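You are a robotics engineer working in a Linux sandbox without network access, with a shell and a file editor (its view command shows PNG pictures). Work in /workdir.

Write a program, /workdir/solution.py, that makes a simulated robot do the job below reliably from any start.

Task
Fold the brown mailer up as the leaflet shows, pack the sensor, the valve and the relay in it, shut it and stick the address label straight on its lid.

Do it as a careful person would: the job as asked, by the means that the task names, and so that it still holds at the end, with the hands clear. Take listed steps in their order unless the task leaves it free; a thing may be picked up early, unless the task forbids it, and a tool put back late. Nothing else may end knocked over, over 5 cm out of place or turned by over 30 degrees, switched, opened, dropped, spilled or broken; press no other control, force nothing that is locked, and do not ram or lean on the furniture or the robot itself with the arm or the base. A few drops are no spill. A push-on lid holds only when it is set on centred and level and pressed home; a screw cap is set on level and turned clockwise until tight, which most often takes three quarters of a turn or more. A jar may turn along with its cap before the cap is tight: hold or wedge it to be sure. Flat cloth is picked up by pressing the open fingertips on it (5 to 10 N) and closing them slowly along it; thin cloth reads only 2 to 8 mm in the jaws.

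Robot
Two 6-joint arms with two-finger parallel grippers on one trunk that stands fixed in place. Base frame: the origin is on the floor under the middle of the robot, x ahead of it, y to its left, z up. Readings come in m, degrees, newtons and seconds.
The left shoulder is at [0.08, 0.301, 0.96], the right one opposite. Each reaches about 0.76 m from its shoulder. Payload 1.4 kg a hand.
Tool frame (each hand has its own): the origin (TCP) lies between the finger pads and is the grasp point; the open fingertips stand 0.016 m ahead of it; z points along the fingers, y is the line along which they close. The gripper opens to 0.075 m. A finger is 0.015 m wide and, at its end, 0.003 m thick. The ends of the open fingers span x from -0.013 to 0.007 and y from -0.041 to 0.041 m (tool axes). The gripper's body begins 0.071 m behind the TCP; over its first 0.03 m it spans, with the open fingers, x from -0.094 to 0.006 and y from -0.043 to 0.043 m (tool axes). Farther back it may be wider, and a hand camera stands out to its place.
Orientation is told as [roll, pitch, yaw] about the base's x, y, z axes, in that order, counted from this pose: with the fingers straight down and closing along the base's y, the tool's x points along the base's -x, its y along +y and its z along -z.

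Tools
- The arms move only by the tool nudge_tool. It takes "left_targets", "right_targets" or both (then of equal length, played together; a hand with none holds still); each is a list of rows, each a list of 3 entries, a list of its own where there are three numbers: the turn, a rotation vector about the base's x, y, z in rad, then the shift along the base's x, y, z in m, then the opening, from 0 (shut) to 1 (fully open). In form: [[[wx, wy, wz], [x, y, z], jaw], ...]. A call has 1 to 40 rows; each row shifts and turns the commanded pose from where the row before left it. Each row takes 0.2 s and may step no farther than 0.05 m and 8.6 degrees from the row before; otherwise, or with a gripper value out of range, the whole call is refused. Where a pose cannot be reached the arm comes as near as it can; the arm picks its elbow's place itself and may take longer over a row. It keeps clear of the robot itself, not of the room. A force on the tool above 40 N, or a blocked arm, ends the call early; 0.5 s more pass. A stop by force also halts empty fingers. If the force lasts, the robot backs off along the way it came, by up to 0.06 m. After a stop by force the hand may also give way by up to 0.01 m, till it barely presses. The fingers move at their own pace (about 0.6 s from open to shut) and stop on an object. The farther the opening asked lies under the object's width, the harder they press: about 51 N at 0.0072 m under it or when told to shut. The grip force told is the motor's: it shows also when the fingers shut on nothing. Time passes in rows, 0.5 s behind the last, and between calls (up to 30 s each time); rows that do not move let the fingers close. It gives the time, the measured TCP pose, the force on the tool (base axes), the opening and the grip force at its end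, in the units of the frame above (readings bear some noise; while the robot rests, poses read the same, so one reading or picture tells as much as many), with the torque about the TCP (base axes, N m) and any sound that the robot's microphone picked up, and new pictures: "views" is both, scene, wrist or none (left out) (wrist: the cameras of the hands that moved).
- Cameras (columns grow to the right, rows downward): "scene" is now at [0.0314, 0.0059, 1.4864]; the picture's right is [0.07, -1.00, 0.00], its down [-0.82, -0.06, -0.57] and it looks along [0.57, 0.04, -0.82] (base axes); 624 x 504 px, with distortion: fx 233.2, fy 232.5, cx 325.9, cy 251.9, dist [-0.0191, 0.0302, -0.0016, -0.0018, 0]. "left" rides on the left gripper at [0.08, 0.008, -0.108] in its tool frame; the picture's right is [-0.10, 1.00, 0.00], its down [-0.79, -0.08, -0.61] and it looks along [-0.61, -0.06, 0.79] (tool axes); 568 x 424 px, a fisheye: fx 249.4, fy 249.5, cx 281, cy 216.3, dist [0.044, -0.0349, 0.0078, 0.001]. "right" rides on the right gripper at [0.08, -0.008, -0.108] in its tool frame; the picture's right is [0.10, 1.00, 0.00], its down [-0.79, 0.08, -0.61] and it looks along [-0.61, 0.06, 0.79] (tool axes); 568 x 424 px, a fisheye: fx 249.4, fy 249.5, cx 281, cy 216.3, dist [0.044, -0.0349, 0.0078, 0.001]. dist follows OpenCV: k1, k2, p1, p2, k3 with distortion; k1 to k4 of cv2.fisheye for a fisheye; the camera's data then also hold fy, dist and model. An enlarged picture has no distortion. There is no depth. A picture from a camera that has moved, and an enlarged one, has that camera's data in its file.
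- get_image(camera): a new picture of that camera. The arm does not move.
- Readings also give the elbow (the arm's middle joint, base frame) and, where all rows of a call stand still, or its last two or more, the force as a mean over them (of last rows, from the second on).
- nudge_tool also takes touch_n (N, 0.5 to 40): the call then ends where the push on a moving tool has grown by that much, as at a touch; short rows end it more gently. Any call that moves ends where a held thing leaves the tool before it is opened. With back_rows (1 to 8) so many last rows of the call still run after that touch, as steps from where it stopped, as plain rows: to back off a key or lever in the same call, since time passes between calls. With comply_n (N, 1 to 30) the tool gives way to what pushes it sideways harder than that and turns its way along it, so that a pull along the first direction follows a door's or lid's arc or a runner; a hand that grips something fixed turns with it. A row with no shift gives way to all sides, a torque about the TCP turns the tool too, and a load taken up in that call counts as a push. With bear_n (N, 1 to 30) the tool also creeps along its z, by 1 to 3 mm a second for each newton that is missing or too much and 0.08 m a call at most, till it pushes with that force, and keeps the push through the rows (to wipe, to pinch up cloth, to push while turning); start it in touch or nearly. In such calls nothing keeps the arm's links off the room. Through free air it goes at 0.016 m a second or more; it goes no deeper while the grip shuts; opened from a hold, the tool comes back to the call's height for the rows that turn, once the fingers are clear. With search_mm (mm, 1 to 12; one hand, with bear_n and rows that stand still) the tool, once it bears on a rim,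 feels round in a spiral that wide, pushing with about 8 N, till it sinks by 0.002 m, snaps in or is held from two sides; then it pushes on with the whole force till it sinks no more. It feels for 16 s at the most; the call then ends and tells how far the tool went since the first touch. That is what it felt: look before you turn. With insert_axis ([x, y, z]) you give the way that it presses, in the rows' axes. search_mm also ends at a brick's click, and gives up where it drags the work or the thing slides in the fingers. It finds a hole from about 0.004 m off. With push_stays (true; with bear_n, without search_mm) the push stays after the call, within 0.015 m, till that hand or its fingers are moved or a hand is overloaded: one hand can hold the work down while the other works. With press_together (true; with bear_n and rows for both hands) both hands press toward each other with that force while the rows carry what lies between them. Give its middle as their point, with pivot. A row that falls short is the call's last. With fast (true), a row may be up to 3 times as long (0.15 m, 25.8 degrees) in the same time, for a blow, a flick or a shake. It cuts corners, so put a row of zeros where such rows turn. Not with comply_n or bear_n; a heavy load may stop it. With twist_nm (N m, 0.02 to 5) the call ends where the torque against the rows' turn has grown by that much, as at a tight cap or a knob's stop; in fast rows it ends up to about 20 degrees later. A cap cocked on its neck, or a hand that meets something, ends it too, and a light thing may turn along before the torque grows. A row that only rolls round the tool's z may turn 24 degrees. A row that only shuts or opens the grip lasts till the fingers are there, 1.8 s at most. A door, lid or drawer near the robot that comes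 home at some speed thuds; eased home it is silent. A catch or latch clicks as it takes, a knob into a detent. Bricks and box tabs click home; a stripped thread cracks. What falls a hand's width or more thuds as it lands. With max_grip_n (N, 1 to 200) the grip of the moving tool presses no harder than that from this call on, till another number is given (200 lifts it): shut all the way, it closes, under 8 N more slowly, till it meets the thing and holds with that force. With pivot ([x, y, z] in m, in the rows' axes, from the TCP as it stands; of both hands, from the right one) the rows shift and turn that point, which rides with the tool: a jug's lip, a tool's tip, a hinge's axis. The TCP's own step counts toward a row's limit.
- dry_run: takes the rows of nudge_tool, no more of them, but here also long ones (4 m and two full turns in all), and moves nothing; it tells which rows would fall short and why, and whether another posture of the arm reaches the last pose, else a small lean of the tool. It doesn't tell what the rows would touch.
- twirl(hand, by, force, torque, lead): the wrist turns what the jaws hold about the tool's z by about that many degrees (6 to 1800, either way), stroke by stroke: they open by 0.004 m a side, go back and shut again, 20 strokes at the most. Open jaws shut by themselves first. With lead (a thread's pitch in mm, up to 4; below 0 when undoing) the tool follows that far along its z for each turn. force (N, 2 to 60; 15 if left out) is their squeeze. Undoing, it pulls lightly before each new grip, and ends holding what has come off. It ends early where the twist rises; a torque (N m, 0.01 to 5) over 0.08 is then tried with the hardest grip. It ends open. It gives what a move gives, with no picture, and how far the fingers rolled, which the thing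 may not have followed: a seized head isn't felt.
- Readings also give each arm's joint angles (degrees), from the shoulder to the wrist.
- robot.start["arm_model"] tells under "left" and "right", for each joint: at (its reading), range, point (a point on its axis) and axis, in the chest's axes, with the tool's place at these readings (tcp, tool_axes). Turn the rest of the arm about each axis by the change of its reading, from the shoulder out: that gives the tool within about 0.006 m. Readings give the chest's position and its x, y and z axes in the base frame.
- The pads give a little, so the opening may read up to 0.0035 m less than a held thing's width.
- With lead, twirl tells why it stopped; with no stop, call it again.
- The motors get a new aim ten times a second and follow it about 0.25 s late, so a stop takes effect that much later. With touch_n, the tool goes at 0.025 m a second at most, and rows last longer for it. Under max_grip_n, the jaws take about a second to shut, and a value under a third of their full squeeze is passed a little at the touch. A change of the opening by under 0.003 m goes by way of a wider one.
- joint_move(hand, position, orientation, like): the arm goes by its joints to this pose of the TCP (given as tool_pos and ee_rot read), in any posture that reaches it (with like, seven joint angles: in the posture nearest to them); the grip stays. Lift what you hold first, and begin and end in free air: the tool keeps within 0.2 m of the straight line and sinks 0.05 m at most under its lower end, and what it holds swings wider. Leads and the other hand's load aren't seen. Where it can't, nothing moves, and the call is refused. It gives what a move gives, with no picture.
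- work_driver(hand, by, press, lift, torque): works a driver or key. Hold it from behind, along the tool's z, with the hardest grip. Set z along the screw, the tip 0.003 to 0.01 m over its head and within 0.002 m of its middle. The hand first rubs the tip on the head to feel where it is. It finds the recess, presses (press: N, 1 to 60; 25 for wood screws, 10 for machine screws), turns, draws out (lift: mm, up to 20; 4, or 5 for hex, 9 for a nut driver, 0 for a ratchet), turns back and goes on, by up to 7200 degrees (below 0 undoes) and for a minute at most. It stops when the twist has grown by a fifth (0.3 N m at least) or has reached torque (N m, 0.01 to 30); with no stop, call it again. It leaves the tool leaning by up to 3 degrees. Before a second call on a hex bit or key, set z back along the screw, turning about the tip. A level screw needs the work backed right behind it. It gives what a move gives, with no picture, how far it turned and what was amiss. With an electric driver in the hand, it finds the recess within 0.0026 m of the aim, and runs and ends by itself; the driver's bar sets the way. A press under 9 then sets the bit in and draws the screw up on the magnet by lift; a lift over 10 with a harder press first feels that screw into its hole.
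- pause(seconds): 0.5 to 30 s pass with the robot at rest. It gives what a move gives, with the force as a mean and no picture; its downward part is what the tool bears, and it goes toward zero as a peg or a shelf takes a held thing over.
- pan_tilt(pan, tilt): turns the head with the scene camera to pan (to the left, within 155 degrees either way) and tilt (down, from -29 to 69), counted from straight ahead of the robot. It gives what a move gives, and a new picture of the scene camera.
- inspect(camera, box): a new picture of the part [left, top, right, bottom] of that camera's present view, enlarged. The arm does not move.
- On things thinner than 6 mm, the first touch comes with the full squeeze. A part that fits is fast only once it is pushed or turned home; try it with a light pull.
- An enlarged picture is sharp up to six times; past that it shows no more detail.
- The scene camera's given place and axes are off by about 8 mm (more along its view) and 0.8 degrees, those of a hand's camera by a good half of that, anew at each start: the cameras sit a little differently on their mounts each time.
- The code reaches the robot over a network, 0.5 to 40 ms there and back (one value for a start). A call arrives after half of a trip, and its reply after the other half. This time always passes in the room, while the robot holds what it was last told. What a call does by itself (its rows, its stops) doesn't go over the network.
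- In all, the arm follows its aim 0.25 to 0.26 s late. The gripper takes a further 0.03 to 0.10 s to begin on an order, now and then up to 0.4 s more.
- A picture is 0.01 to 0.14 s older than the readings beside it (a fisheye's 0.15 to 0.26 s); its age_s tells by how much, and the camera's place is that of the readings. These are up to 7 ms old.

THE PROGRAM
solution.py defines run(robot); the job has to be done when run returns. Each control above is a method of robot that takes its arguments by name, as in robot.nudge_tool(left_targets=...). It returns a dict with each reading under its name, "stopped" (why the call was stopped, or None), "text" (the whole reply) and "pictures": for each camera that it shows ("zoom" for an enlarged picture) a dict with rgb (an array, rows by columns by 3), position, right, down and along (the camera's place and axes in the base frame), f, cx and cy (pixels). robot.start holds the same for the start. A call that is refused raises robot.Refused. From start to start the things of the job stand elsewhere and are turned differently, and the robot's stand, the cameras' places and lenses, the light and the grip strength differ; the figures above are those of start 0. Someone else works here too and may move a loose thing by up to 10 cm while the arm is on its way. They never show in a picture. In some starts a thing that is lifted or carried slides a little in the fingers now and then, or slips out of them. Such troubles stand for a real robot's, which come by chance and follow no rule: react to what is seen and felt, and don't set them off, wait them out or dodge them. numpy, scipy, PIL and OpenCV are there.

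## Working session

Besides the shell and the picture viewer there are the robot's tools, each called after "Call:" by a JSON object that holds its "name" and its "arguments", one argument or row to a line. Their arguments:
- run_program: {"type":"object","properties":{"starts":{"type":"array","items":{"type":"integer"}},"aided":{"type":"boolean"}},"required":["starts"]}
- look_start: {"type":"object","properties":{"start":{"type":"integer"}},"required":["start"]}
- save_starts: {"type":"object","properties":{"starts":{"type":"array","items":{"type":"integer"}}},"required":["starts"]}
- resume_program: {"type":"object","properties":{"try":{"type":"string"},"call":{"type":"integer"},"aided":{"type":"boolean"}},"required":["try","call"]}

Start 0 reads:
time: 0.0
left_tool_pos: [0.3039, 0.3213, 0.9539]
left_ee_rot: [0.5, -0.3, -1.1]
left_contact_force: [0.0, 0.1, -0.4]
left_wrist_torque: [0.0, -0.01, -0.03]
left_finger_gap: 0.0751
left_gripper_force: 0.0
left_joint angles: [-3.8, 3.6, 0.0, 106.7, 69.3, 90.5, -4.9]
left_elbow: [0.0981, 0.3008, 1.2219]
right_tool_pos: [0.3099, -0.3677, 0.9528]
right_ee_rot: [-0.2, 1.1, -0.5]
right_contact_force: [1.0, -0.6, 0.1]
right_wrist_torque: [0.02, 0.02, -0.02]
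right_finger_gap: 0.0749
right_gripper_force: 0.1
right_joint angles: [-12.9, 7.8, 0.0, 102.7, 70.6, 90.4, -12.3]
right_elbow: [0.1169, -0.3124, 1.2241]
chest position: [0.0, 0.0, 0.9598]
chest axes: [[1.0, 0.0, 0.0], [0.0, 1.0, 0.0], [0.0, 0.0, 1.0]]
head pan, tilt: [4.3, 55.5]
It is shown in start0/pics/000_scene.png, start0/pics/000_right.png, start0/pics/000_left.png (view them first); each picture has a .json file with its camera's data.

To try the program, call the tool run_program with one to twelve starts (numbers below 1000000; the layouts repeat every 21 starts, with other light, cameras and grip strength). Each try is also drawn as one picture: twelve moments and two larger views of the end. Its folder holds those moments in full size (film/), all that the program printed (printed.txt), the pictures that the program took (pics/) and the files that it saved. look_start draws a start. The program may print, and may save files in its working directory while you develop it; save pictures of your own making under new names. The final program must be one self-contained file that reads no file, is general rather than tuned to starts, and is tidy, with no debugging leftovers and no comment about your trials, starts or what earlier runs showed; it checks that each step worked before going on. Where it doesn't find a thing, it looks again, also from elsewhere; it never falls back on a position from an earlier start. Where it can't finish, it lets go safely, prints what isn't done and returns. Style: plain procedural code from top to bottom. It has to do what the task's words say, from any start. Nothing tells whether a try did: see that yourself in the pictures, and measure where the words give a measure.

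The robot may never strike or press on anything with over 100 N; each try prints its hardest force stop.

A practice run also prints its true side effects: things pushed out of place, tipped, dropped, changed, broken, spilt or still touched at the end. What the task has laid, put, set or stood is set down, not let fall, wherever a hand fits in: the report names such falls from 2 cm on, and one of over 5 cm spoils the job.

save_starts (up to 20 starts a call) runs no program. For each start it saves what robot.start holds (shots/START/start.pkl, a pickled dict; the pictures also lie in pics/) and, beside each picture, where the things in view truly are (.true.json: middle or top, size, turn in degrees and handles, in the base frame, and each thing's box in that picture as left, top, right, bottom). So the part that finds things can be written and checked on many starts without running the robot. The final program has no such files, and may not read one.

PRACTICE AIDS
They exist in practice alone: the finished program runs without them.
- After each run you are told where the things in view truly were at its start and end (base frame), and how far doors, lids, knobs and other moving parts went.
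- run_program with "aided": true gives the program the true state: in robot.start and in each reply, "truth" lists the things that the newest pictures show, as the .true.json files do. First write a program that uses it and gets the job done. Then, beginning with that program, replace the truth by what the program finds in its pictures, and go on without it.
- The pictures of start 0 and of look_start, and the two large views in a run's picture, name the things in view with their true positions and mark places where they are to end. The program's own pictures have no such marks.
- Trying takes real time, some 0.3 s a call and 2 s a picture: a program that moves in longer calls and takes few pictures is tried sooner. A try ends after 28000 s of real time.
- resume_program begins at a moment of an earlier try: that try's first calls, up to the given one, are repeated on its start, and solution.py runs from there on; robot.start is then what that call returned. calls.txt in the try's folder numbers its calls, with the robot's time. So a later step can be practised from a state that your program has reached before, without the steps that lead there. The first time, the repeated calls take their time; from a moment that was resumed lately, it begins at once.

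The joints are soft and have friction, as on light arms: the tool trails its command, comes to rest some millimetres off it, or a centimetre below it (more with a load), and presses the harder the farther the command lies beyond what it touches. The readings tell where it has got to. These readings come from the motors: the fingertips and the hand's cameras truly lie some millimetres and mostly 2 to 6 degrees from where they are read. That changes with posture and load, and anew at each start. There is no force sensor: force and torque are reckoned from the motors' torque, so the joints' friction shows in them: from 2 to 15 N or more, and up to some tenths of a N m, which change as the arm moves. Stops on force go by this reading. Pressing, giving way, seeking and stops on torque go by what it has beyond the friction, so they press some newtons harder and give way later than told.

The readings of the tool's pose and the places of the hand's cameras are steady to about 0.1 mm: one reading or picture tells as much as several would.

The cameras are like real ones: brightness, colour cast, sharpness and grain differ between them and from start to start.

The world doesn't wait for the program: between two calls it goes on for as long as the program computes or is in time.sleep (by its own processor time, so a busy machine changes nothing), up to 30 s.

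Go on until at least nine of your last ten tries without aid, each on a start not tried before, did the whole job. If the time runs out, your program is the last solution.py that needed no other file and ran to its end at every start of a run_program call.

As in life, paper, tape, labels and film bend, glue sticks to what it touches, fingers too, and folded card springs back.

```bash
cd /workdir && ls -laR . | head -50 && for f in start0/pics/*.json; do echo $f; cat $f; echo; done; nproc; free -g; python3 -c "import cv2, scipy, numpy; print(cv2.__version__, scipy.__version__, numpy.__version__)"; pip list 2>/dev/null
```

```text
.:
total 16
drwxr-xr-x  4 agent agent 4096 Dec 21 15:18 .
drwxr-xr-x 22 root  root  4096 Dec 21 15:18 ..
drwxr-xr-x  2 agent agent 4096 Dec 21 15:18 pics
drwxr-xr-x  3 agent agent 4096 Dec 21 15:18 start0

./pics:
total 8
drwxr-xr-x 2 agent agent 4096 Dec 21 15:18 .
drwxr-xr-x 4 agent agent 4096 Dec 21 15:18 ..

./start0:
total 12
drwxr-xr-x 3 agent agent 4096 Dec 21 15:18 .
drwxr-xr-x 4 agent agent 4096 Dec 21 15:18 ..
drwxr-xr-x 2 agent agent 4096 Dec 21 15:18 pics

./start0/pics:
total 992
drwxr-xr-x 2 agent agent   4096 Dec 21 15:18 .
drwxr-xr-x 3 agent agent   4096 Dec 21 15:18 ..
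-rw-r--r-- 1 agent agent    269 Jan  1  1970 000_left.json
-rw-r--r-- 1 agent agent 313373 Jan  1  1970 000_left.png
-rw-r--r-- 1 agent agent    273 Jan  1  1970 000_right.json
-rw-r--r-- 1 agent agent 294073 Jan  1  1970 000_right.png
-rw-r--r-- 1 agent agent    277 Jan  1  1970 000_scene.json
-rw-r--r-- 1 agent agent 380989 Jan  1  1970 000_scene.png
start0/pics/000_left.json
{"position": [0.2232, 0.3289, 1.0609], "right": [0.117, 0.9931, 0.01], "down": [0.7819, -0.0984, 0.6156], "along": [0.6123, -0.0642, -0.788], "f": 249.4, "cx": 281.0, "cy": 216.3, "fy": 249.5, "dist": [0.044, -0.0349, 0.0078, 0.001], "model": "fisheye", "age_s": 0.251}
start0/pics/000_right.json
{"position": [0.2312, -0.3739, 1.0617], "right": [-0.0885, 0.9961, -0.0005], "down": [0.799, 0.0713, 0.5971], "along": [0.5948, 0.0525, -0.8021], "f": 249.4, "cx": 281.0, "cy": 216.3, "fy": 249.5, "dist": [0.044, -0.0349, 0.0078, 0.001], "model": "fisheye", "age_s": 0.176}
start0/pics/000_scene.json
{"position": [0.0314, 0.0059, 1.4864], "right": [0.0749, -0.9972, 0.0], "down": [-0.8214, -0.0617, -0.567], "along": [0.5654, 0.0425, -0.8237], "f": 233.2, "cx": 325.9, "cy": 251.9, "fy": 232.5, "dist": [-0.0191, 0.0302, -0.0016, -0.0018, 0], "model": "radial", "age_s": 0.028}
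2
               total        used        free      shared  buff/cache   available
Mem:               3           0           3           0           0           3
Swap:              0           0           0
4.12.0 1.16.1 2.3.5
```

View /workdir/start0/pics/000_scene.png

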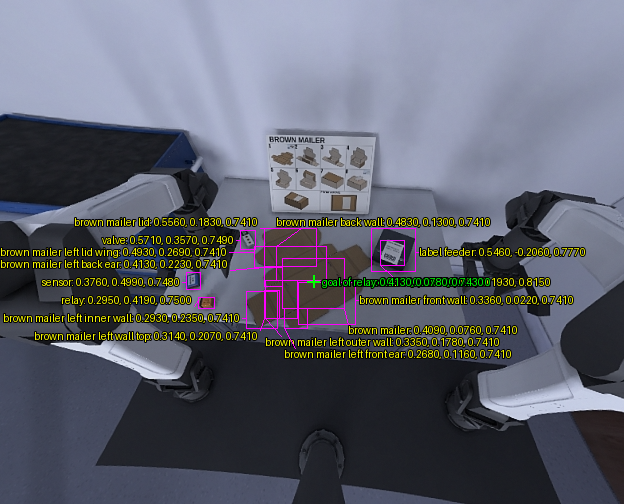

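View /workdir/start0/pics/000_right.png

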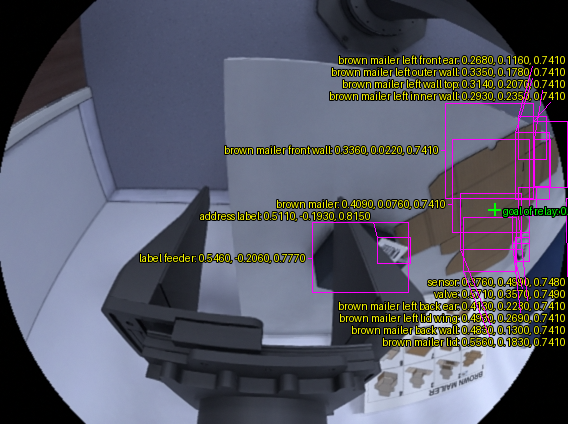

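View /workdir/start0/pics/000_left.png

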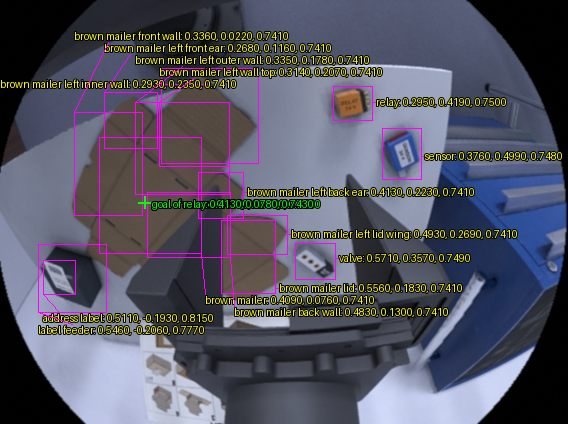

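Call:
{"name": "save_starts", "arguments": {
  "starts": [0,1,2,3,4,5,6,7,8,9,10,11,12,13,14,15,16,17,18,19]
}}

```text
shots/0: start.pkl, pics/000_scene.true.json, pics/000_right.true.json, pics/000_left.true.json
shots/1: start.pkl, pics/000_scene.true.json, pics/000_right.true.json, pics/000_left.true.json
shots/2: start.pkl, pics/000_scene.true.json, pics/000_right.true.json, pics/000_left.true.json
shots/3: start.pkl, pics/000_scene.true.json, pics/000_right.true.json, pics/000_left.true.json
shots/4: start.pkl, pics/000_scene.true.json, pics/000_right.true.json, pics/000_left.true.json
shots/5: start.pkl, pics/000_scene.true.json, pics/000_right.true.json, pics/000_left.true.json
shots/6: start.pkl, pics/000_scene.true.json, pics/000_right.true.json, pics/000_left.true.json
shots/7: start.pkl, pics/000_scene.true.json, pics/000_right.true.json, pics/000_left.true.json
shots/8: start.pkl, pics/000_scene.true.json, pics/000_right.true.json, pics/000_left.true.json
shots/9: start.pkl, pics/000_scene.true.json, pics/000_right.true.json, pics/000_left.true.json
shots/10: start.pkl, pics/000_scene.true.json, pics/000_right.true.json, pics/000_left.true.json
shots/11: start.pkl, pics/000_scene.true.json, pics/000_right.true.json, pics/000_left.true.json
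shots/12: start.pkl, pics/000_scene.true.json, pics/000_right.true.json, pics/000_left.true.json
shots/13: start.pkl, pics/000_scene.true.json, pics/000_right.true.json, pics/000_left.true.json
shots/14: start.pkl, pics/000_scene.true.json, pics/000_right.true.json, pics/000_left.true.json
shots/15: start.pkl, pics/000_scene.true.json, pics/000_right.true.json, pics/000_left.true.json
shots/16: start.pkl, pics/000_scene.true.json, pics/000_right.true.json, pics/000_left.true.json
shots/17: start.pkl, pics/000_scene.true.json, pics/000_right.true.json, pics/000_left.true.json
shots/18: start.pkl, pics/000_scene.true.json, pics/000_right.true.json, pics/000_left.true.json
shots/19: start.pkl, pics/000_scene.true.json, pics/000_right.true.json, pics/000_left.true.json
```

```bash
cd /workdir && cat > solution.py <<'EOF'
import numpy as np, json
from PIL import Image
def run(robot):
    s = robot.start
    print({k:(v if k not in ('pictures',) else list(v)) for k,v in s.items()})
    for name, box in dict(leaf=[260,120,385,220], a=[264,135,324,192], b=[320,135,380,192], c=[264,165,324,220], d=[320,165,380,220], box=[235,215,385,335], feed=[365,220,425,280], parts=[170,220,270,320]).items():
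        r = robot.inspect(camera='scene', box=box)
        print(name, {k:v for k,v in r['pictures']['zoom'].items() if k!='rgb'}, r['pictures']['zoom']['rgb'].shape)
    print([m for m in dir(robot) if not m.startswith('_')])
EOF
```

```text
(no output)
```

Call:
{"name": "run_program", "arguments": {
  "starts": [0],
  "aided": true
}}

```text
start 0: the program ran to its end; ended at 0 s after 8 calls; force stops 0; side effects: none; picture: runs/002_start0/film.png
truly, at the start (base frame, m): brown mailer middle [0.409, 0.076, 0.741], turned -54.0 degrees; sensor middle [0.376, 0.499, 0.748], turned 24.0 degrees; brown mailer inside top [0.413, 0.078, 0.743], turned -54.0 degrees; valve middle [0.571, 0.357, 0.749], turned 37.0 degrees; relay middle [0.295, 0.419, 0.75], turned 100.0 degrees; address label middle [0.511, -0.193, 0.815], turned -111.0 degrees; brown mailer left inner wall middle [0.293, 0.235, 0.741], turned to 0.0 degrees (shut 90.0, open 0.0); brown mailer left wall top middle [0.314, 0.207, 0.741], turned to 0.0 degrees (shut 90.0, open 0.0); brown mailer left back ear middle [0.413, 0.223, 0.741], turned to 0.0 degrees (shut 90.0, open 0.0); brown mailer left outer wall middle [0.335, 0.178, 0.741], turned to -0.0 degrees (shut 90.0, open 0.0); brown mailer left lid wing middle [0.493, 0.269, 0.741], turned to 0.0 degrees (shut 90.0, open 0.0); brown mailer left front ear middle [0.268, 0.116, 0.741], turned to -0.0 degrees (shut 90.0, open 0.0); label feeder middle [0.546, -0.206, 0.777], turned -111.0 degrees; brown mailer back wall middle [0.483, 0.13, 0.741], turned to -0.0 degrees (shut 90.0, open 0.0); brown mailer lid middle [0.556, 0.183, 0.741], turned to -0.0 degrees (shut 90.0, open 0.0); brown mailer front wall middle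 [0.336, 0.022, 0.741], turned to 0.0 degrees (shut 90.0, open 0.0)
truly, at the end (base frame, m): brown mailer middle [0.409, 0.076, 0.741], turned -54.0 degrees; sensor middle [0.376, 0.499, 0.748], turned 24.0 degrees; brown mailer inside top [0.413, 0.078, 0.743], turned -54.0 degrees; valve middle [0.571, 0.357, 0.749], turned 37.0 degrees; relay middle [0.295, 0.419, 0.75], turned 100.0 degrees; address label middle [0.511, -0.193, 0.815], turned -111.0 degrees; brown mailer left inner wall middle [0.293, 0.235, 0.741], turned to 0.0 degrees (shut 90.0, open 0.0); brown mailer left wall top middle [0.314, 0.207, 0.741], turned to 0.0 degrees (shut 90.0, open 0.0); brown mailer left back ear middle [0.413, 0.223, 0.741], turned to 0.0 degrees (shut 90.0, open 0.0); brown mailer left outer wall middle [0.335, 0.178, 0.741], turned to -0.0 degrees (shut 90.0, open 0.0); brown mailer left lid wing middle [0.493, 0.269, 0.741], turned to 0.0 degrees (shut 90.0, open 0.0); brown mailer left front ear middle [0.268, 0.116, 0.741], turned to -0.0 degrees (shut 90.0, open 0.0); label feeder middle [0.546, -0.206, 0.777], turned -111.0 degrees; brown mailer back wall middle [0.483, 0.13, 0.741], turned to -0.0 degrees (shut 90.0, open 0.0); brown mailer lid middle [0.556, 0.183, 0.741], turned to -0.0 degrees (shut 90.0, open 0.0); brown mailer front wall middle [0.336, 0.022, 0.741], turned to 0.0 degrees (shut 90.0, open 0.0)
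truly, parts that move: brown mailer left inner wall turns from 90 (shut) to 0 (open) degrees: 0 at the start, 0 to 0 on the way, 0 at the end; brown mailer left wall top turns from 90 (shut) to 0 (open) degrees: 0 at the start, 0 to 0 on the way, 0 at the end; brown mailer left back ear turns from 90 (shut) to 0 (open) degrees: 0 at the start, 0 to 0 on the way, 0 at the end; brown mailer left outer wall turns from 90 (shut) to 0 (open) degrees: -0 at the start, -0 to -0 on the way, -0 at the end; brown mailer left lid wing turns from 90 (shut) to 0 (open) degrees: 0 at the start, 0 to 0 on the way, 0 at the end; brown mailer left front ear turns from 90 (shut) to 0 (open) degrees: -0 at the start, -0 to -0 on the way, -0 at the end; brown mailer back wall turns from 90 (shut) to 0 (open) degrees: -0 at the start, -0 to -0 on the way, -0 at the end; brown mailer lid turns from 90 (shut) to 0 (open) degrees: -0 at the start, -0 to -0 on the way, -0 at the end
, -0.3124, 0.2616], [0.3585, -0.3681, 0.2322], [0.3957, -0.3766, 0.1575], [0.3565, -0.3679, 0.1229]], 'axis': [[0.0, 0.0, 1.0], [0.2224, 0.975, 0.0], [0.0, 0.0, 0.0], [0.2224, 0.975, 0.0], [0.2224, 0.975, 0.0], [-0.9748, 0.2224, 0.0183], [-0.0193, -0.0025, -0.9998]], 'slides': [False, False, False, False, False, False, False], 'tcp': [0.31, -0.3678, -0.0072], 'tool_axes': [[-0.9998, 0.0091, 0.0193], [0.0091, 1.0, -0.0026], [-0.0193, -0.0025, -0.9998]]}}}
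leaf {'position': array([0.0314, 0.0059, 1.4864]), 'right': array([ 0.0749, -0.9972,  0.    ]), 'down': array([-0.8214, -0.0617, -0.567 ]), 'along': array([ 0.5654,  0.0425, -0.8237]), 'f': 1161.7, 'cx': 328.0, 'cy': 660.9, 'age_s': 0.041} (503, 624, 3)
a {'position': array([0.0314, 0.0059, 1.4864]), 'right': array([ 0.0749, -0.9972,  0.    ]), 'down': array([-0.8214, -0.0617, -0.567 ]), 'along': array([ 0.5654,  0.0425, -0.8237]), 'f': 2049.1, 'cx': 591.7, 'cy': 1030.5, 'age_s': 0.028} (503, 624, 3)
b {'position': array([0.0314, 0.0059, 1.4864]), 'right': array([ 0.0749, -0.9972,  0.    ]), 'down': array([-0.8214, -0.0617, -0.567 ]), 'along': array([ 0.5654,  0.0425, -0.8237]), 'f': 2043.4, 'cx': 99.5, 'cy': 1029.0, 'age_s': 0.024} (503, 624, 3)
c {'position': array([0.0314, 0.0059, 1.4864]), 'right': array([ 0.0749, -0.9972,  0.    ]), 'down': array([-0.8214, -0.0617, -0.567 ]), 'along': array([ 0.5654,  0.0425, -0.8237]), 'f': 2123.0, 'cx': 601.9, 'cy': 794.0, 'age_s': 0.044} (503, 624, 3)
d {'position': array([0.0314, 0.0059, 1.4864]), 'right': array([ 0.0749, -0.9972,  0.    ]), 'down': array([-0.8214, -0.0617, -0.567 ]), 'along': array([ 0.5654,  0.0425, -0.8237]), 'f': 2119.9, 'cx': 91.9, 'cy': 793.6, 'age_s': 0.041} (503, 624, 3)
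box {'position': array([0.0314, 0.0059, 1.4864]), 'right': array([ 0.0749, -0.9972,  0.    ]), 'down': array([-0.8214, -0.0617, -0.567 ]), 'along': array([ 0.5654,  0.0425, -0.8237]), 'f': 966.6, 'cx': 377.3, 'cy': 154.5, 'age_s': 0.027} (503, 624, 3)
feed {'position': array([0.0314, 0.0059, 1.4864]), 'right': array([ 0.0749, -0.9972,  0.    ]), 'down': array([-0.8214, -0.0617, -0.567 ]), 'along': array([ 0.5654,  0.0425, -0.8237]), 'f': 1940.9, 'cx': -265.8, 'cy': 266.7, 'age_s': 0.047} (503, 624, 3)
parts {'position': array([0.0314, 0.0059, 1.4864]), 'right': array([ 0.0749, -0.9972,  0.    ]), 'down': array([-0.8214, -0.0617, -0.567 ]), 'along': array([ 0.5654,  0.0425, -0.8237]), 'f': 1166.7, 'cx': 841.4, 'cy': 159.9, 'age_s': 0.034} (503, 624, 3)
['Refused', 'start']
```

```bash
cd /workdir && ls -R runs/002_start0 | head -40; cat runs/002_start0/printed.txt | head -c 9000; echo; cat shots/0/pics/000_scene.true.json
```

```text
runs/002_start0:
calls.txt
film
film.png
pics
printed.txt
solution.py

runs/002_start0/film:
00_0s.png
01_0s.png
02_0s.png
03_0s.png
04_0s.png
05_0s.png
06_0s.png
07_0s.png
08_0s.png
09_0s.png
10_0s.png
11_0s.png

runs/002_start0/pics:
000_left.json
000_left.png
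000_right.json
000_right.png
000_scene.json
000_scene.png
001_zoom.json
001_zoom.png
002_zoom.json
002_zoom.png
003_zoom.json
003_zoom.png
004_zoom.json
004_zoom.png
005_zoom.json
005_zoom.png
006_zoom.json
{'stopped': None, 'text': 'time: 0.0\nleft_tool_pos: [0.3039, 0.3213, 0.9539]\nleft_ee_rot: [0.5, -0.3, -1.1]\nleft_contact_force: [0.0, 0.1, -0.4]\nleft_wrist_torque: [0.0, -0.01, -0.03]\nleft_finger_gap: 0.0751\nleft_gripper_force: 0.0\nleft_joint angles: [-3.8, 3.6, 0.0, 106.7, 69.3, 90.5, -4.9]\nleft_elbow: [0.0981, 0.3008, 1.2219]\nright_tool_pos: [0.3099, -0.3677, 0.9528]\nright_ee_rot: [-0.2, 1.1, -0.5]\nright_contact_force: [1.0, -0.6, 0.1]\nright_wrist_torque: [0.02, 0.02, -0.02]\nright_finger_gap: 0.0749\nright_gripper_force: 0.1\nright_joint angles: [-12.9, 7.8, 0.0, 102.7, 70.6, 90.4, -12.3]\nright_elbow: [0.1169, -0.3124, 1.2241]\nchest position: [0.0, 0.0, 0.9598]\nchest axes: [[1.0, 0.0, 0.0], [0.0, 1.0, 0.0], [0.0, 0.0, 1.0]]\nhead pan, tilt: [4.3, 55.5]', 'time': 0.0, 'left_tool_pos': [0.3039, 0.3213, 0.9539], 'left_ee_rot': [0.5, -0.3, -1.1], 'left_contact_force': [0.0, 0.1, -0.4], 'left_wrist_torque': [0.0, -0.01, -0.03], 'left_finger_gap': 0.0751, 'left_gripper_force': 0.0, 'left_joint angles': [-3.8, 3.6, 0.0, 106.7, 69.3, 90.5, -4.9], 'left_elbow': [0.0981, 0.3008, 1.2219], 'right_tool_pos': [0.3099, -0.3677, 0.9528], 'right_ee_rot': [-0.2, 1.1, -0.5], 'right_contact_force': [1.0, -0.6, 0.1], 'right_wrist_torque': [0.02, 0.02, -0.02], 'right_finger_gap': 0.0749, 'right_gripper_force': 0.1, 'right_joint angles': [-12.9, 7.8, 0.0, 102.7, 70.6, 90.4, -12.3], 'right_elbow': [0.1169, -0.3124, 1.2241], 'chest position': [0.0, 0.0, 0.9598], 'chest axes': [[1.0, 0.0, 0.0], [0.0, 1.0, 0.0], [0.0, 0.0, 1.0]], 'head pan, tilt': [4.3, 55.5], 'truth': [{'name':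 'brown mailer', 'centre': [0.409, 0.076, 0.741], 'size': [0.186, 0.118, 0.003], 'yaw': -54.0, 'tilt': 0, 'foot_top_z': [0.74, 0.743]}, {'name': 'sensor', 'centre': [0.376, 0.499, 0.748], 'size': [0.064, 0.042, 0.017], 'yaw': 24.0, 'tilt': 0, 'foot_top_z': [0.74, 0.757]}, {'name': 'brown mailer inside', 'top': [0.413, 0.078, 0.743], 'size': [0.142, 0.091], 'yaw': -54.0}, {'name': 'valve', 'centre': [0.571, 0.357, 0.749], 'size': [0.084, 0.027, 0.018], 'yaw': 37.0, 'tilt': 0, 'foot_top_z': [0.74, 0.758]}, {'name': 'relay', 'centre': [0.295, 0.419, 0.75], 'size': [0.042, 0.028, 0.021], 'yaw': 100.0, 'tilt': 0, 'foot_top_z': [0.74, 0.761]}, {'name': 'address label', 'centre': [0.511, -0.193, 0.815], 'size': [0.06, 0.09, 0.0], 'yaw': -111.0, 'tilt': 0, 'foot_top_z': [0.814, 0.816]}, {'name': 'brown mailer left inner wall', 'centre': [0.293, 0.235, 0.741], 'handles': [[0.278, 0.255, 0.741]], 'moves': 'turns', 'axis': [0.81, 0.59, 0.0], 'pivot': [0.312, 0.209, 0.741], 'now': 0.0, 'shut_open': [90.0, 0.0]}, {'name': 'brown mailer left wall top', 'centre': [0.314, 0.207, 0.741], 'moves': 'turns', 'axis': [0.81, 0.59, 0.0], 'pivot': [0.316, 0.204, 0.741], 'now': 0.0, 'shut_open': [90.0, 0.0]}, {'name': 'brown mailer left back ear', 'centre': [0.413, 0.223, 0.741], 'handles': [[0.398, 0.237, 0.741]], 'moves': 'turns', 'axis': [0.81, 0.59, 0.0], 'pivot': [0.431, 0.203, 0.741], 'now': 0.0, 'shut_open': [90.0, 0.0]}, {'name': 'brown mailer left outer wall', 'centre': [0.335, 0.178, 0.741], 'moves': 'turns', 'axis': [0.81, 0.59, 0.0], 'pivot': [0.354, 0.151, 0.741], 'now': -0.0, 'shut_open': [90.0, 0.0]}, {'name': 'brown mailer left lid wing', 'centre': [0.493, 0.269, 0.741], 'handles': [[0.489, 0.296, 0.741]], 'moves': 'turns', 'axis': [0.81, 0.59, 0.0], 'pivot': [0.506, 0.249, 0.741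], 'now': 0.0, 'shut_open': [90.0, 0.0]}, {'name': 'brown mailer left front ear', 'centre': [0.268, 0.116, 0.741], 'handles': [[0.259, 0.135, 0.741]], 'moves': 'turns', 'axis': [0.81, 0.59, 0.0], 'pivot': [0.282, 0.094, 0.741], 'now': -0.0, 'shut_open': [90.0, 0.0]}, {'name': 'label feeder', 'centre': [0.546, -0.206, 0.777], 'size': [0.12, 0.118, 0.075], 'yaw': -111.0, 'tilt': 0, 'foot_top_z': [0.74, 0.815]}, {'name': 'brown mailer back wall', 'centre': [0.483, 0.13, 0.741], 'moves': 'turns', 'axis': [0.59, -0.81, 0.0], 'pivot': [0.457, 0.111, 0.741], 'now': -0.0, 'shut_open': [90.0, 0.0]}, {'name': 'brown mailer lid', 'centre': [0.556, 0.183, 0.741], 'moves': 'turns', 'axis': [0.59, -0.81, 0.0], 'pivot': [0.509, 0.149, 0.741], 'now': -0.0, 'shut_open': [90.0, 0.0]}, {'name': 'brown mailer front wall', 'centre': [0.336, 0.022, 0.741], 'moves': 'turns', 'axis': [-0.59, 0.81, 0.0], 'pivot': [0.362, 0.041, 0.741], 'now': 0.0, 'shut_open': [90.0, 0.0]}], 'pictures': ['scene', 'right', 'left'], 'arm_model': {'left': {'at': [-3.8, 3.63, 0.0, 106.72, 69.32, 90.49, -4.94], 'range': [[-148.0, 173.0], [-88.0, 118.0], [0.0, 0.0], [2.0, 175.0], [-88.0, 88.0], [2.0, 178.0], [-118.0, 118.0]], 'point': [[0.06, 0.3, -0.0409], [0.08, 0.3013, 0.0], [0.08, 0.3013, 0.0], [0.0966, 0.3024, 0.2635], [0.3467, 0.319, 0.2345], [0.3865, 0.3217, 0.1607], [0.3472, 0.3194, 0.1252]], 'axis': [[0.0, 0.0, -1.0], [-0.0663, 0.9978, 0.0], [0.0, 0.0, 0.0], [-0.0663, 0.9978, 0.0], [-0.0663, 0.9978, 0.0], [0.9978, 0.0663, 0.0056], [-0.0051, -0.0089, 0.9999]], 'slides': [False, False, False, False, False, False, False], 'tcp': [0.3039, 0.3214, -0.006], 'tool_axes': [[-0.9998, 0.0199, -0.0049], [0.0199, 0.9998, 0.009], [0.0051, 0.0089, -0.9999]]}, 'right': {'at': [-12.85, 7.76, 0.0, 102.69, 70.6, 90.38, -12.33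], 'range': [[-148.0, 173.0], [-88.0, 118.0], [0.0, 0.0], [2.0, 175.0], [-88.0, 88.0], [2.0, 178.0], [-118.0, 118.0]], 'point': [[0.06, -0.3, -0.0409], [0.0795, -0.3044, 0.0], [0.0795, -0.3044, 0.0], [0.1143, -0.3124, 0.2616], [0.3585, -0.3681, 0.2322], [0.3957, -0.3766, 0.1575], [0.3565, -0.3679, 0.1229]], 'axis': [[0.0, 0.0, 1.0], [0.2224, 0.975, 0.0], [0.0, 0.0, 0.0], [0.2224, 0.975, 0.0], [0.2224, 0.975, 0.0], [-0.9748, 0.2224, 0.0183], [-0.0193, -0.0025, -0.9998]], 'slides': [False, False, False, False, False, False, False], 'tcp': [0.31, -0.3678, -0.0072], 'tool_axes': [[-0.9998, 0.0091, 0.0193], [0.0091, 1.0, -0.0026], [-0.0193, -0.0025, -0.9998]]}}}
leaf {'position': array([0.0314, 0.0059, 1.4864]), 'right': array([ 0.0749, -0.9972,  0.    ]), 'down': array([-0.8214, -0.0617, -0.567 ]), 'along': array([ 0.5654,  0.0425, -0.8237]), 'f': 1161.7, 'cx': 328.0, 'cy': 660.9, 'age_s': 0.041} (503, 624, 3)
a {'position': array([0.0314, 0.0059, 1.4864]), 'right': array([ 0.0749, -0.9972,  0.    ]), 'down': array([-0.8214, -0.0617, -0.567 ]), 'along': array([ 0.5654,  0.0425, -0.8237]), 'f': 2049.1, 'cx': 591.7, 'cy': 1030.5, 'age_s': 0.028} (503, 624, 3)
b {'position': array([0.0314, 0.0059, 1.4864]), 'right': array([ 0.0749, -0.9972,  0.    ]), 'down': array([-0.8214, -0.0617, -0.567 ]), 'along': array([ 0.5654,  0.0425, -0.8237]), 'f': 2043.4, 'cx': 99.5, 'cy': 1029.0, 'age_s': 0.024} (503, 624, 3)
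c {'position': array([0.0314, 0.0059, 1.4864]), 'right': array([ 0.0749, -0.9972,  0.    ]), 'down': array([-0.8214, -0.0617, -0.567 ]), 'along': array([ 0.5654,  0.0425, -0.8237]), 'f': 2123.0, 'cx': 601.9, 'cy': 794.0, 'age_s': 0.044} (503, 624, 3)
d {'position': array([0.0314, 0.0059, 1.4864]), 'right': array([ 0.0749, -0.9972,  0.    ]), 'down': array([-0.8214, -0.0617, -0.567 ]), 'along': array([ 0.5654,  0.0425, -0.8237]), 'f': 2119.9, 'cx': 91.9, 'cy': 793.6, 'age_s': 0.041} (503, 624, 3)
box {'position': array([0.0314, 0.0059, 1.4864]), 'right': array([ 0.0749, -0.9972,  0.    ]), 'down': array([-0.8214, -0.0617, -0.567 ]), 'along': array([ 0.5654,  0.0425, -0.8237]), 'f': 966.6, 'cx': 377.3, 'cy': 154.5, 'age_s': 0.027} (503, 624, 3)
feed {'position': array([0.0314, 0.0059, 1.4864]), 'right': array([ 0.0749, -0.9972,  0.    ]), 'down': array([-0.8214, -0.0617, -0.567 ]), 'along': array([ 0.5654,  0.0425, -0.8237]), 'f': 1940.9, 'cx': -265.8, 'cy': 266.7, 'age_s': 0.047} (503, 624, 3)
parts {'position': array([0.0314, 0.0059, 1.4864]), 'right': array([ 0.0749, -0.9972,  0.    ]), 'down': array([-0.8214, -0.0617, -0.567 ]), 'along': array([ 0.5654,  0.0425, -0.8237]), 'f': 1166.7, 'cx': 841.4, 'cy': 159.9, 'age_s': 0.034} (503, 624, 3)
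['Refused', 'start']

{"time_s": 0.0, "things": [{"name": "brown mailer", "centre": [0.409, 0.076, 0.741], "size": [0.186, 0.118, 0.003], "yaw": -54.0, "tilt": 0, "foot_top_z": [0.74, 0.743], "box": [282, 258, 344, 308]}, {"name": "sensor", "centre": [0.376, 0.499, 0.748], "size": [0.064, 0.042, 0.017], "yaw": 24.0, "tilt": 0, "foot_top_z": [0.74, 0.757], "box": [186, 272, 200, 289]}, {"name": "brown mailer inside", "top": [0.413, 0.078, 0.743], "size": [0.142, 0.091], "yaw": -54.0}, {"name": "valve", "centre": [0.571, 0.357, 0.749], "size": [0.084, 0.027, 0.018], "yaw": 37.0, "tilt": 0, "foot_top_z": [0.74, 0.758], "box": [240, 230, 255, 249]}, {"name": "relay", "centre": [0.295, 0.419, 0.75], "size": [0.042, 0.028, 0.021], "yaw": 100.0, "tilt": 0, "foot_top_z": [0.74, 0.761], "box": [198, 297, 214, 308]}, {"name": "address label", "centre": [0.511, -0.193, 0.815], "size": [0.06, 0.09, 0.0], "yaw": -111.0, "tilt": 0, "foot_top_z": [0.814, 0.816], "box": [380, 240, 404, 265]}, {"name": "brown mailer left inner wall", "centre": [0.293, 0.235, 0.741], "handles": [[0.278, 0.255, 0.741]], "moves": "turns", "axis": [0.81, 0.59, 0.0], "pivot": [0.312, 0.209, 0.741], "now": 0.0, "shut_open": [90.0, 0.0], "box": [246, 291, 277, 328]}, {"name": "brown mailer left wall top", "centre": [0.314, 0.207, 0.741], "moves": "turns", "axis": [0.81, 0.59, 0.0], "pivot": [0.316, 0.204, 0.741], "now": 0.0, "shut_open": [90.0, 0.0], "box": [264, 290, 279, 318]}, {"name": "brown mailer left back ear", "centre": [0.413, 0.223, 0.741], "handles": [[0.398, 0.237, 0.741]], "moves": "turns", "axis": [0.81, 0.59, 0.0], "pivot": [0.431, 0.203, 0.741], "now": 0.0, "shut_open": [90.0, 0.0], "box": [264, 267, 282, 286]}, {"name": "brown mailer left outer wall", "centre": [0.335, 0.178, 0.741], "moves": "turns",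 "axis": [0.81, 0.59, 0.0], "pivot": [0.354, 0.151, 0.741], "now": -0.0, "shut_open": [90.0, 0.0], "box": [265, 280, 297, 318]}, {"name": "brown mailer left lid wing", "centre": [0.493, 0.269, 0.741], "handles": [[0.489, 0.296, 0.741]], "moves": "turns", "axis": [0.81, 0.59, 0.0], "pivot": [0.506, 0.249, 0.741], "now": 0.0, "shut_open": [90.0, 0.0], "box": [254, 246, 276, 267]}, {"name": "brown mailer left front ear", "centre": [0.268, 0.116, 0.741], "handles": [[0.259, 0.135, 0.741]], "moves": "turns", "axis": [0.81, 0.59, 0.0], "pivot": [0.282, 0.094, 0.741], "now": -0.0, "shut_open": [90.0, 0.0], "box": [284, 308, 307, 328]}, {"name": "label feeder", "centre": [0.546, -0.206, 0.777], "size": [0.12, 0.118, 0.075], "yaw": -111.0, "tilt": 0, "foot_top_z": [0.74, 0.815], "box": [371, 228, 415, 271]}, {"name": "brown mailer back wall", "centre": [0.483, 0.13, 0.741], "moves": "turns", "axis": [0.59, -0.81, 0.0], "pivot": [0.457, 0.111, 0.741], "now": -0.0, "shut_open": [90.0, 0.0], "box": [276, 246, 326, 280]}, {"name": "brown mailer lid", "centre": [0.556, 0.183, 0.741], "moves": "turns", "axis": [0.59, -0.81, 0.0], "pivot": [0.509, 0.149, 0.741], "now": -0.0, "shut_open": [90.0, 0.0], "box": [264, 228, 316, 266]}, {"name": "brown mailer front wall", "centre": [0.336, 0.022, 0.741], "moves": "turns", "axis": [-0.59, 0.81, 0.0], "pivot": [0.362, 0.041, 0.741], "now": 0.0, "shut_open": [90.0, 0.0], "box": [298, 282, 355, 324]}]}
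```

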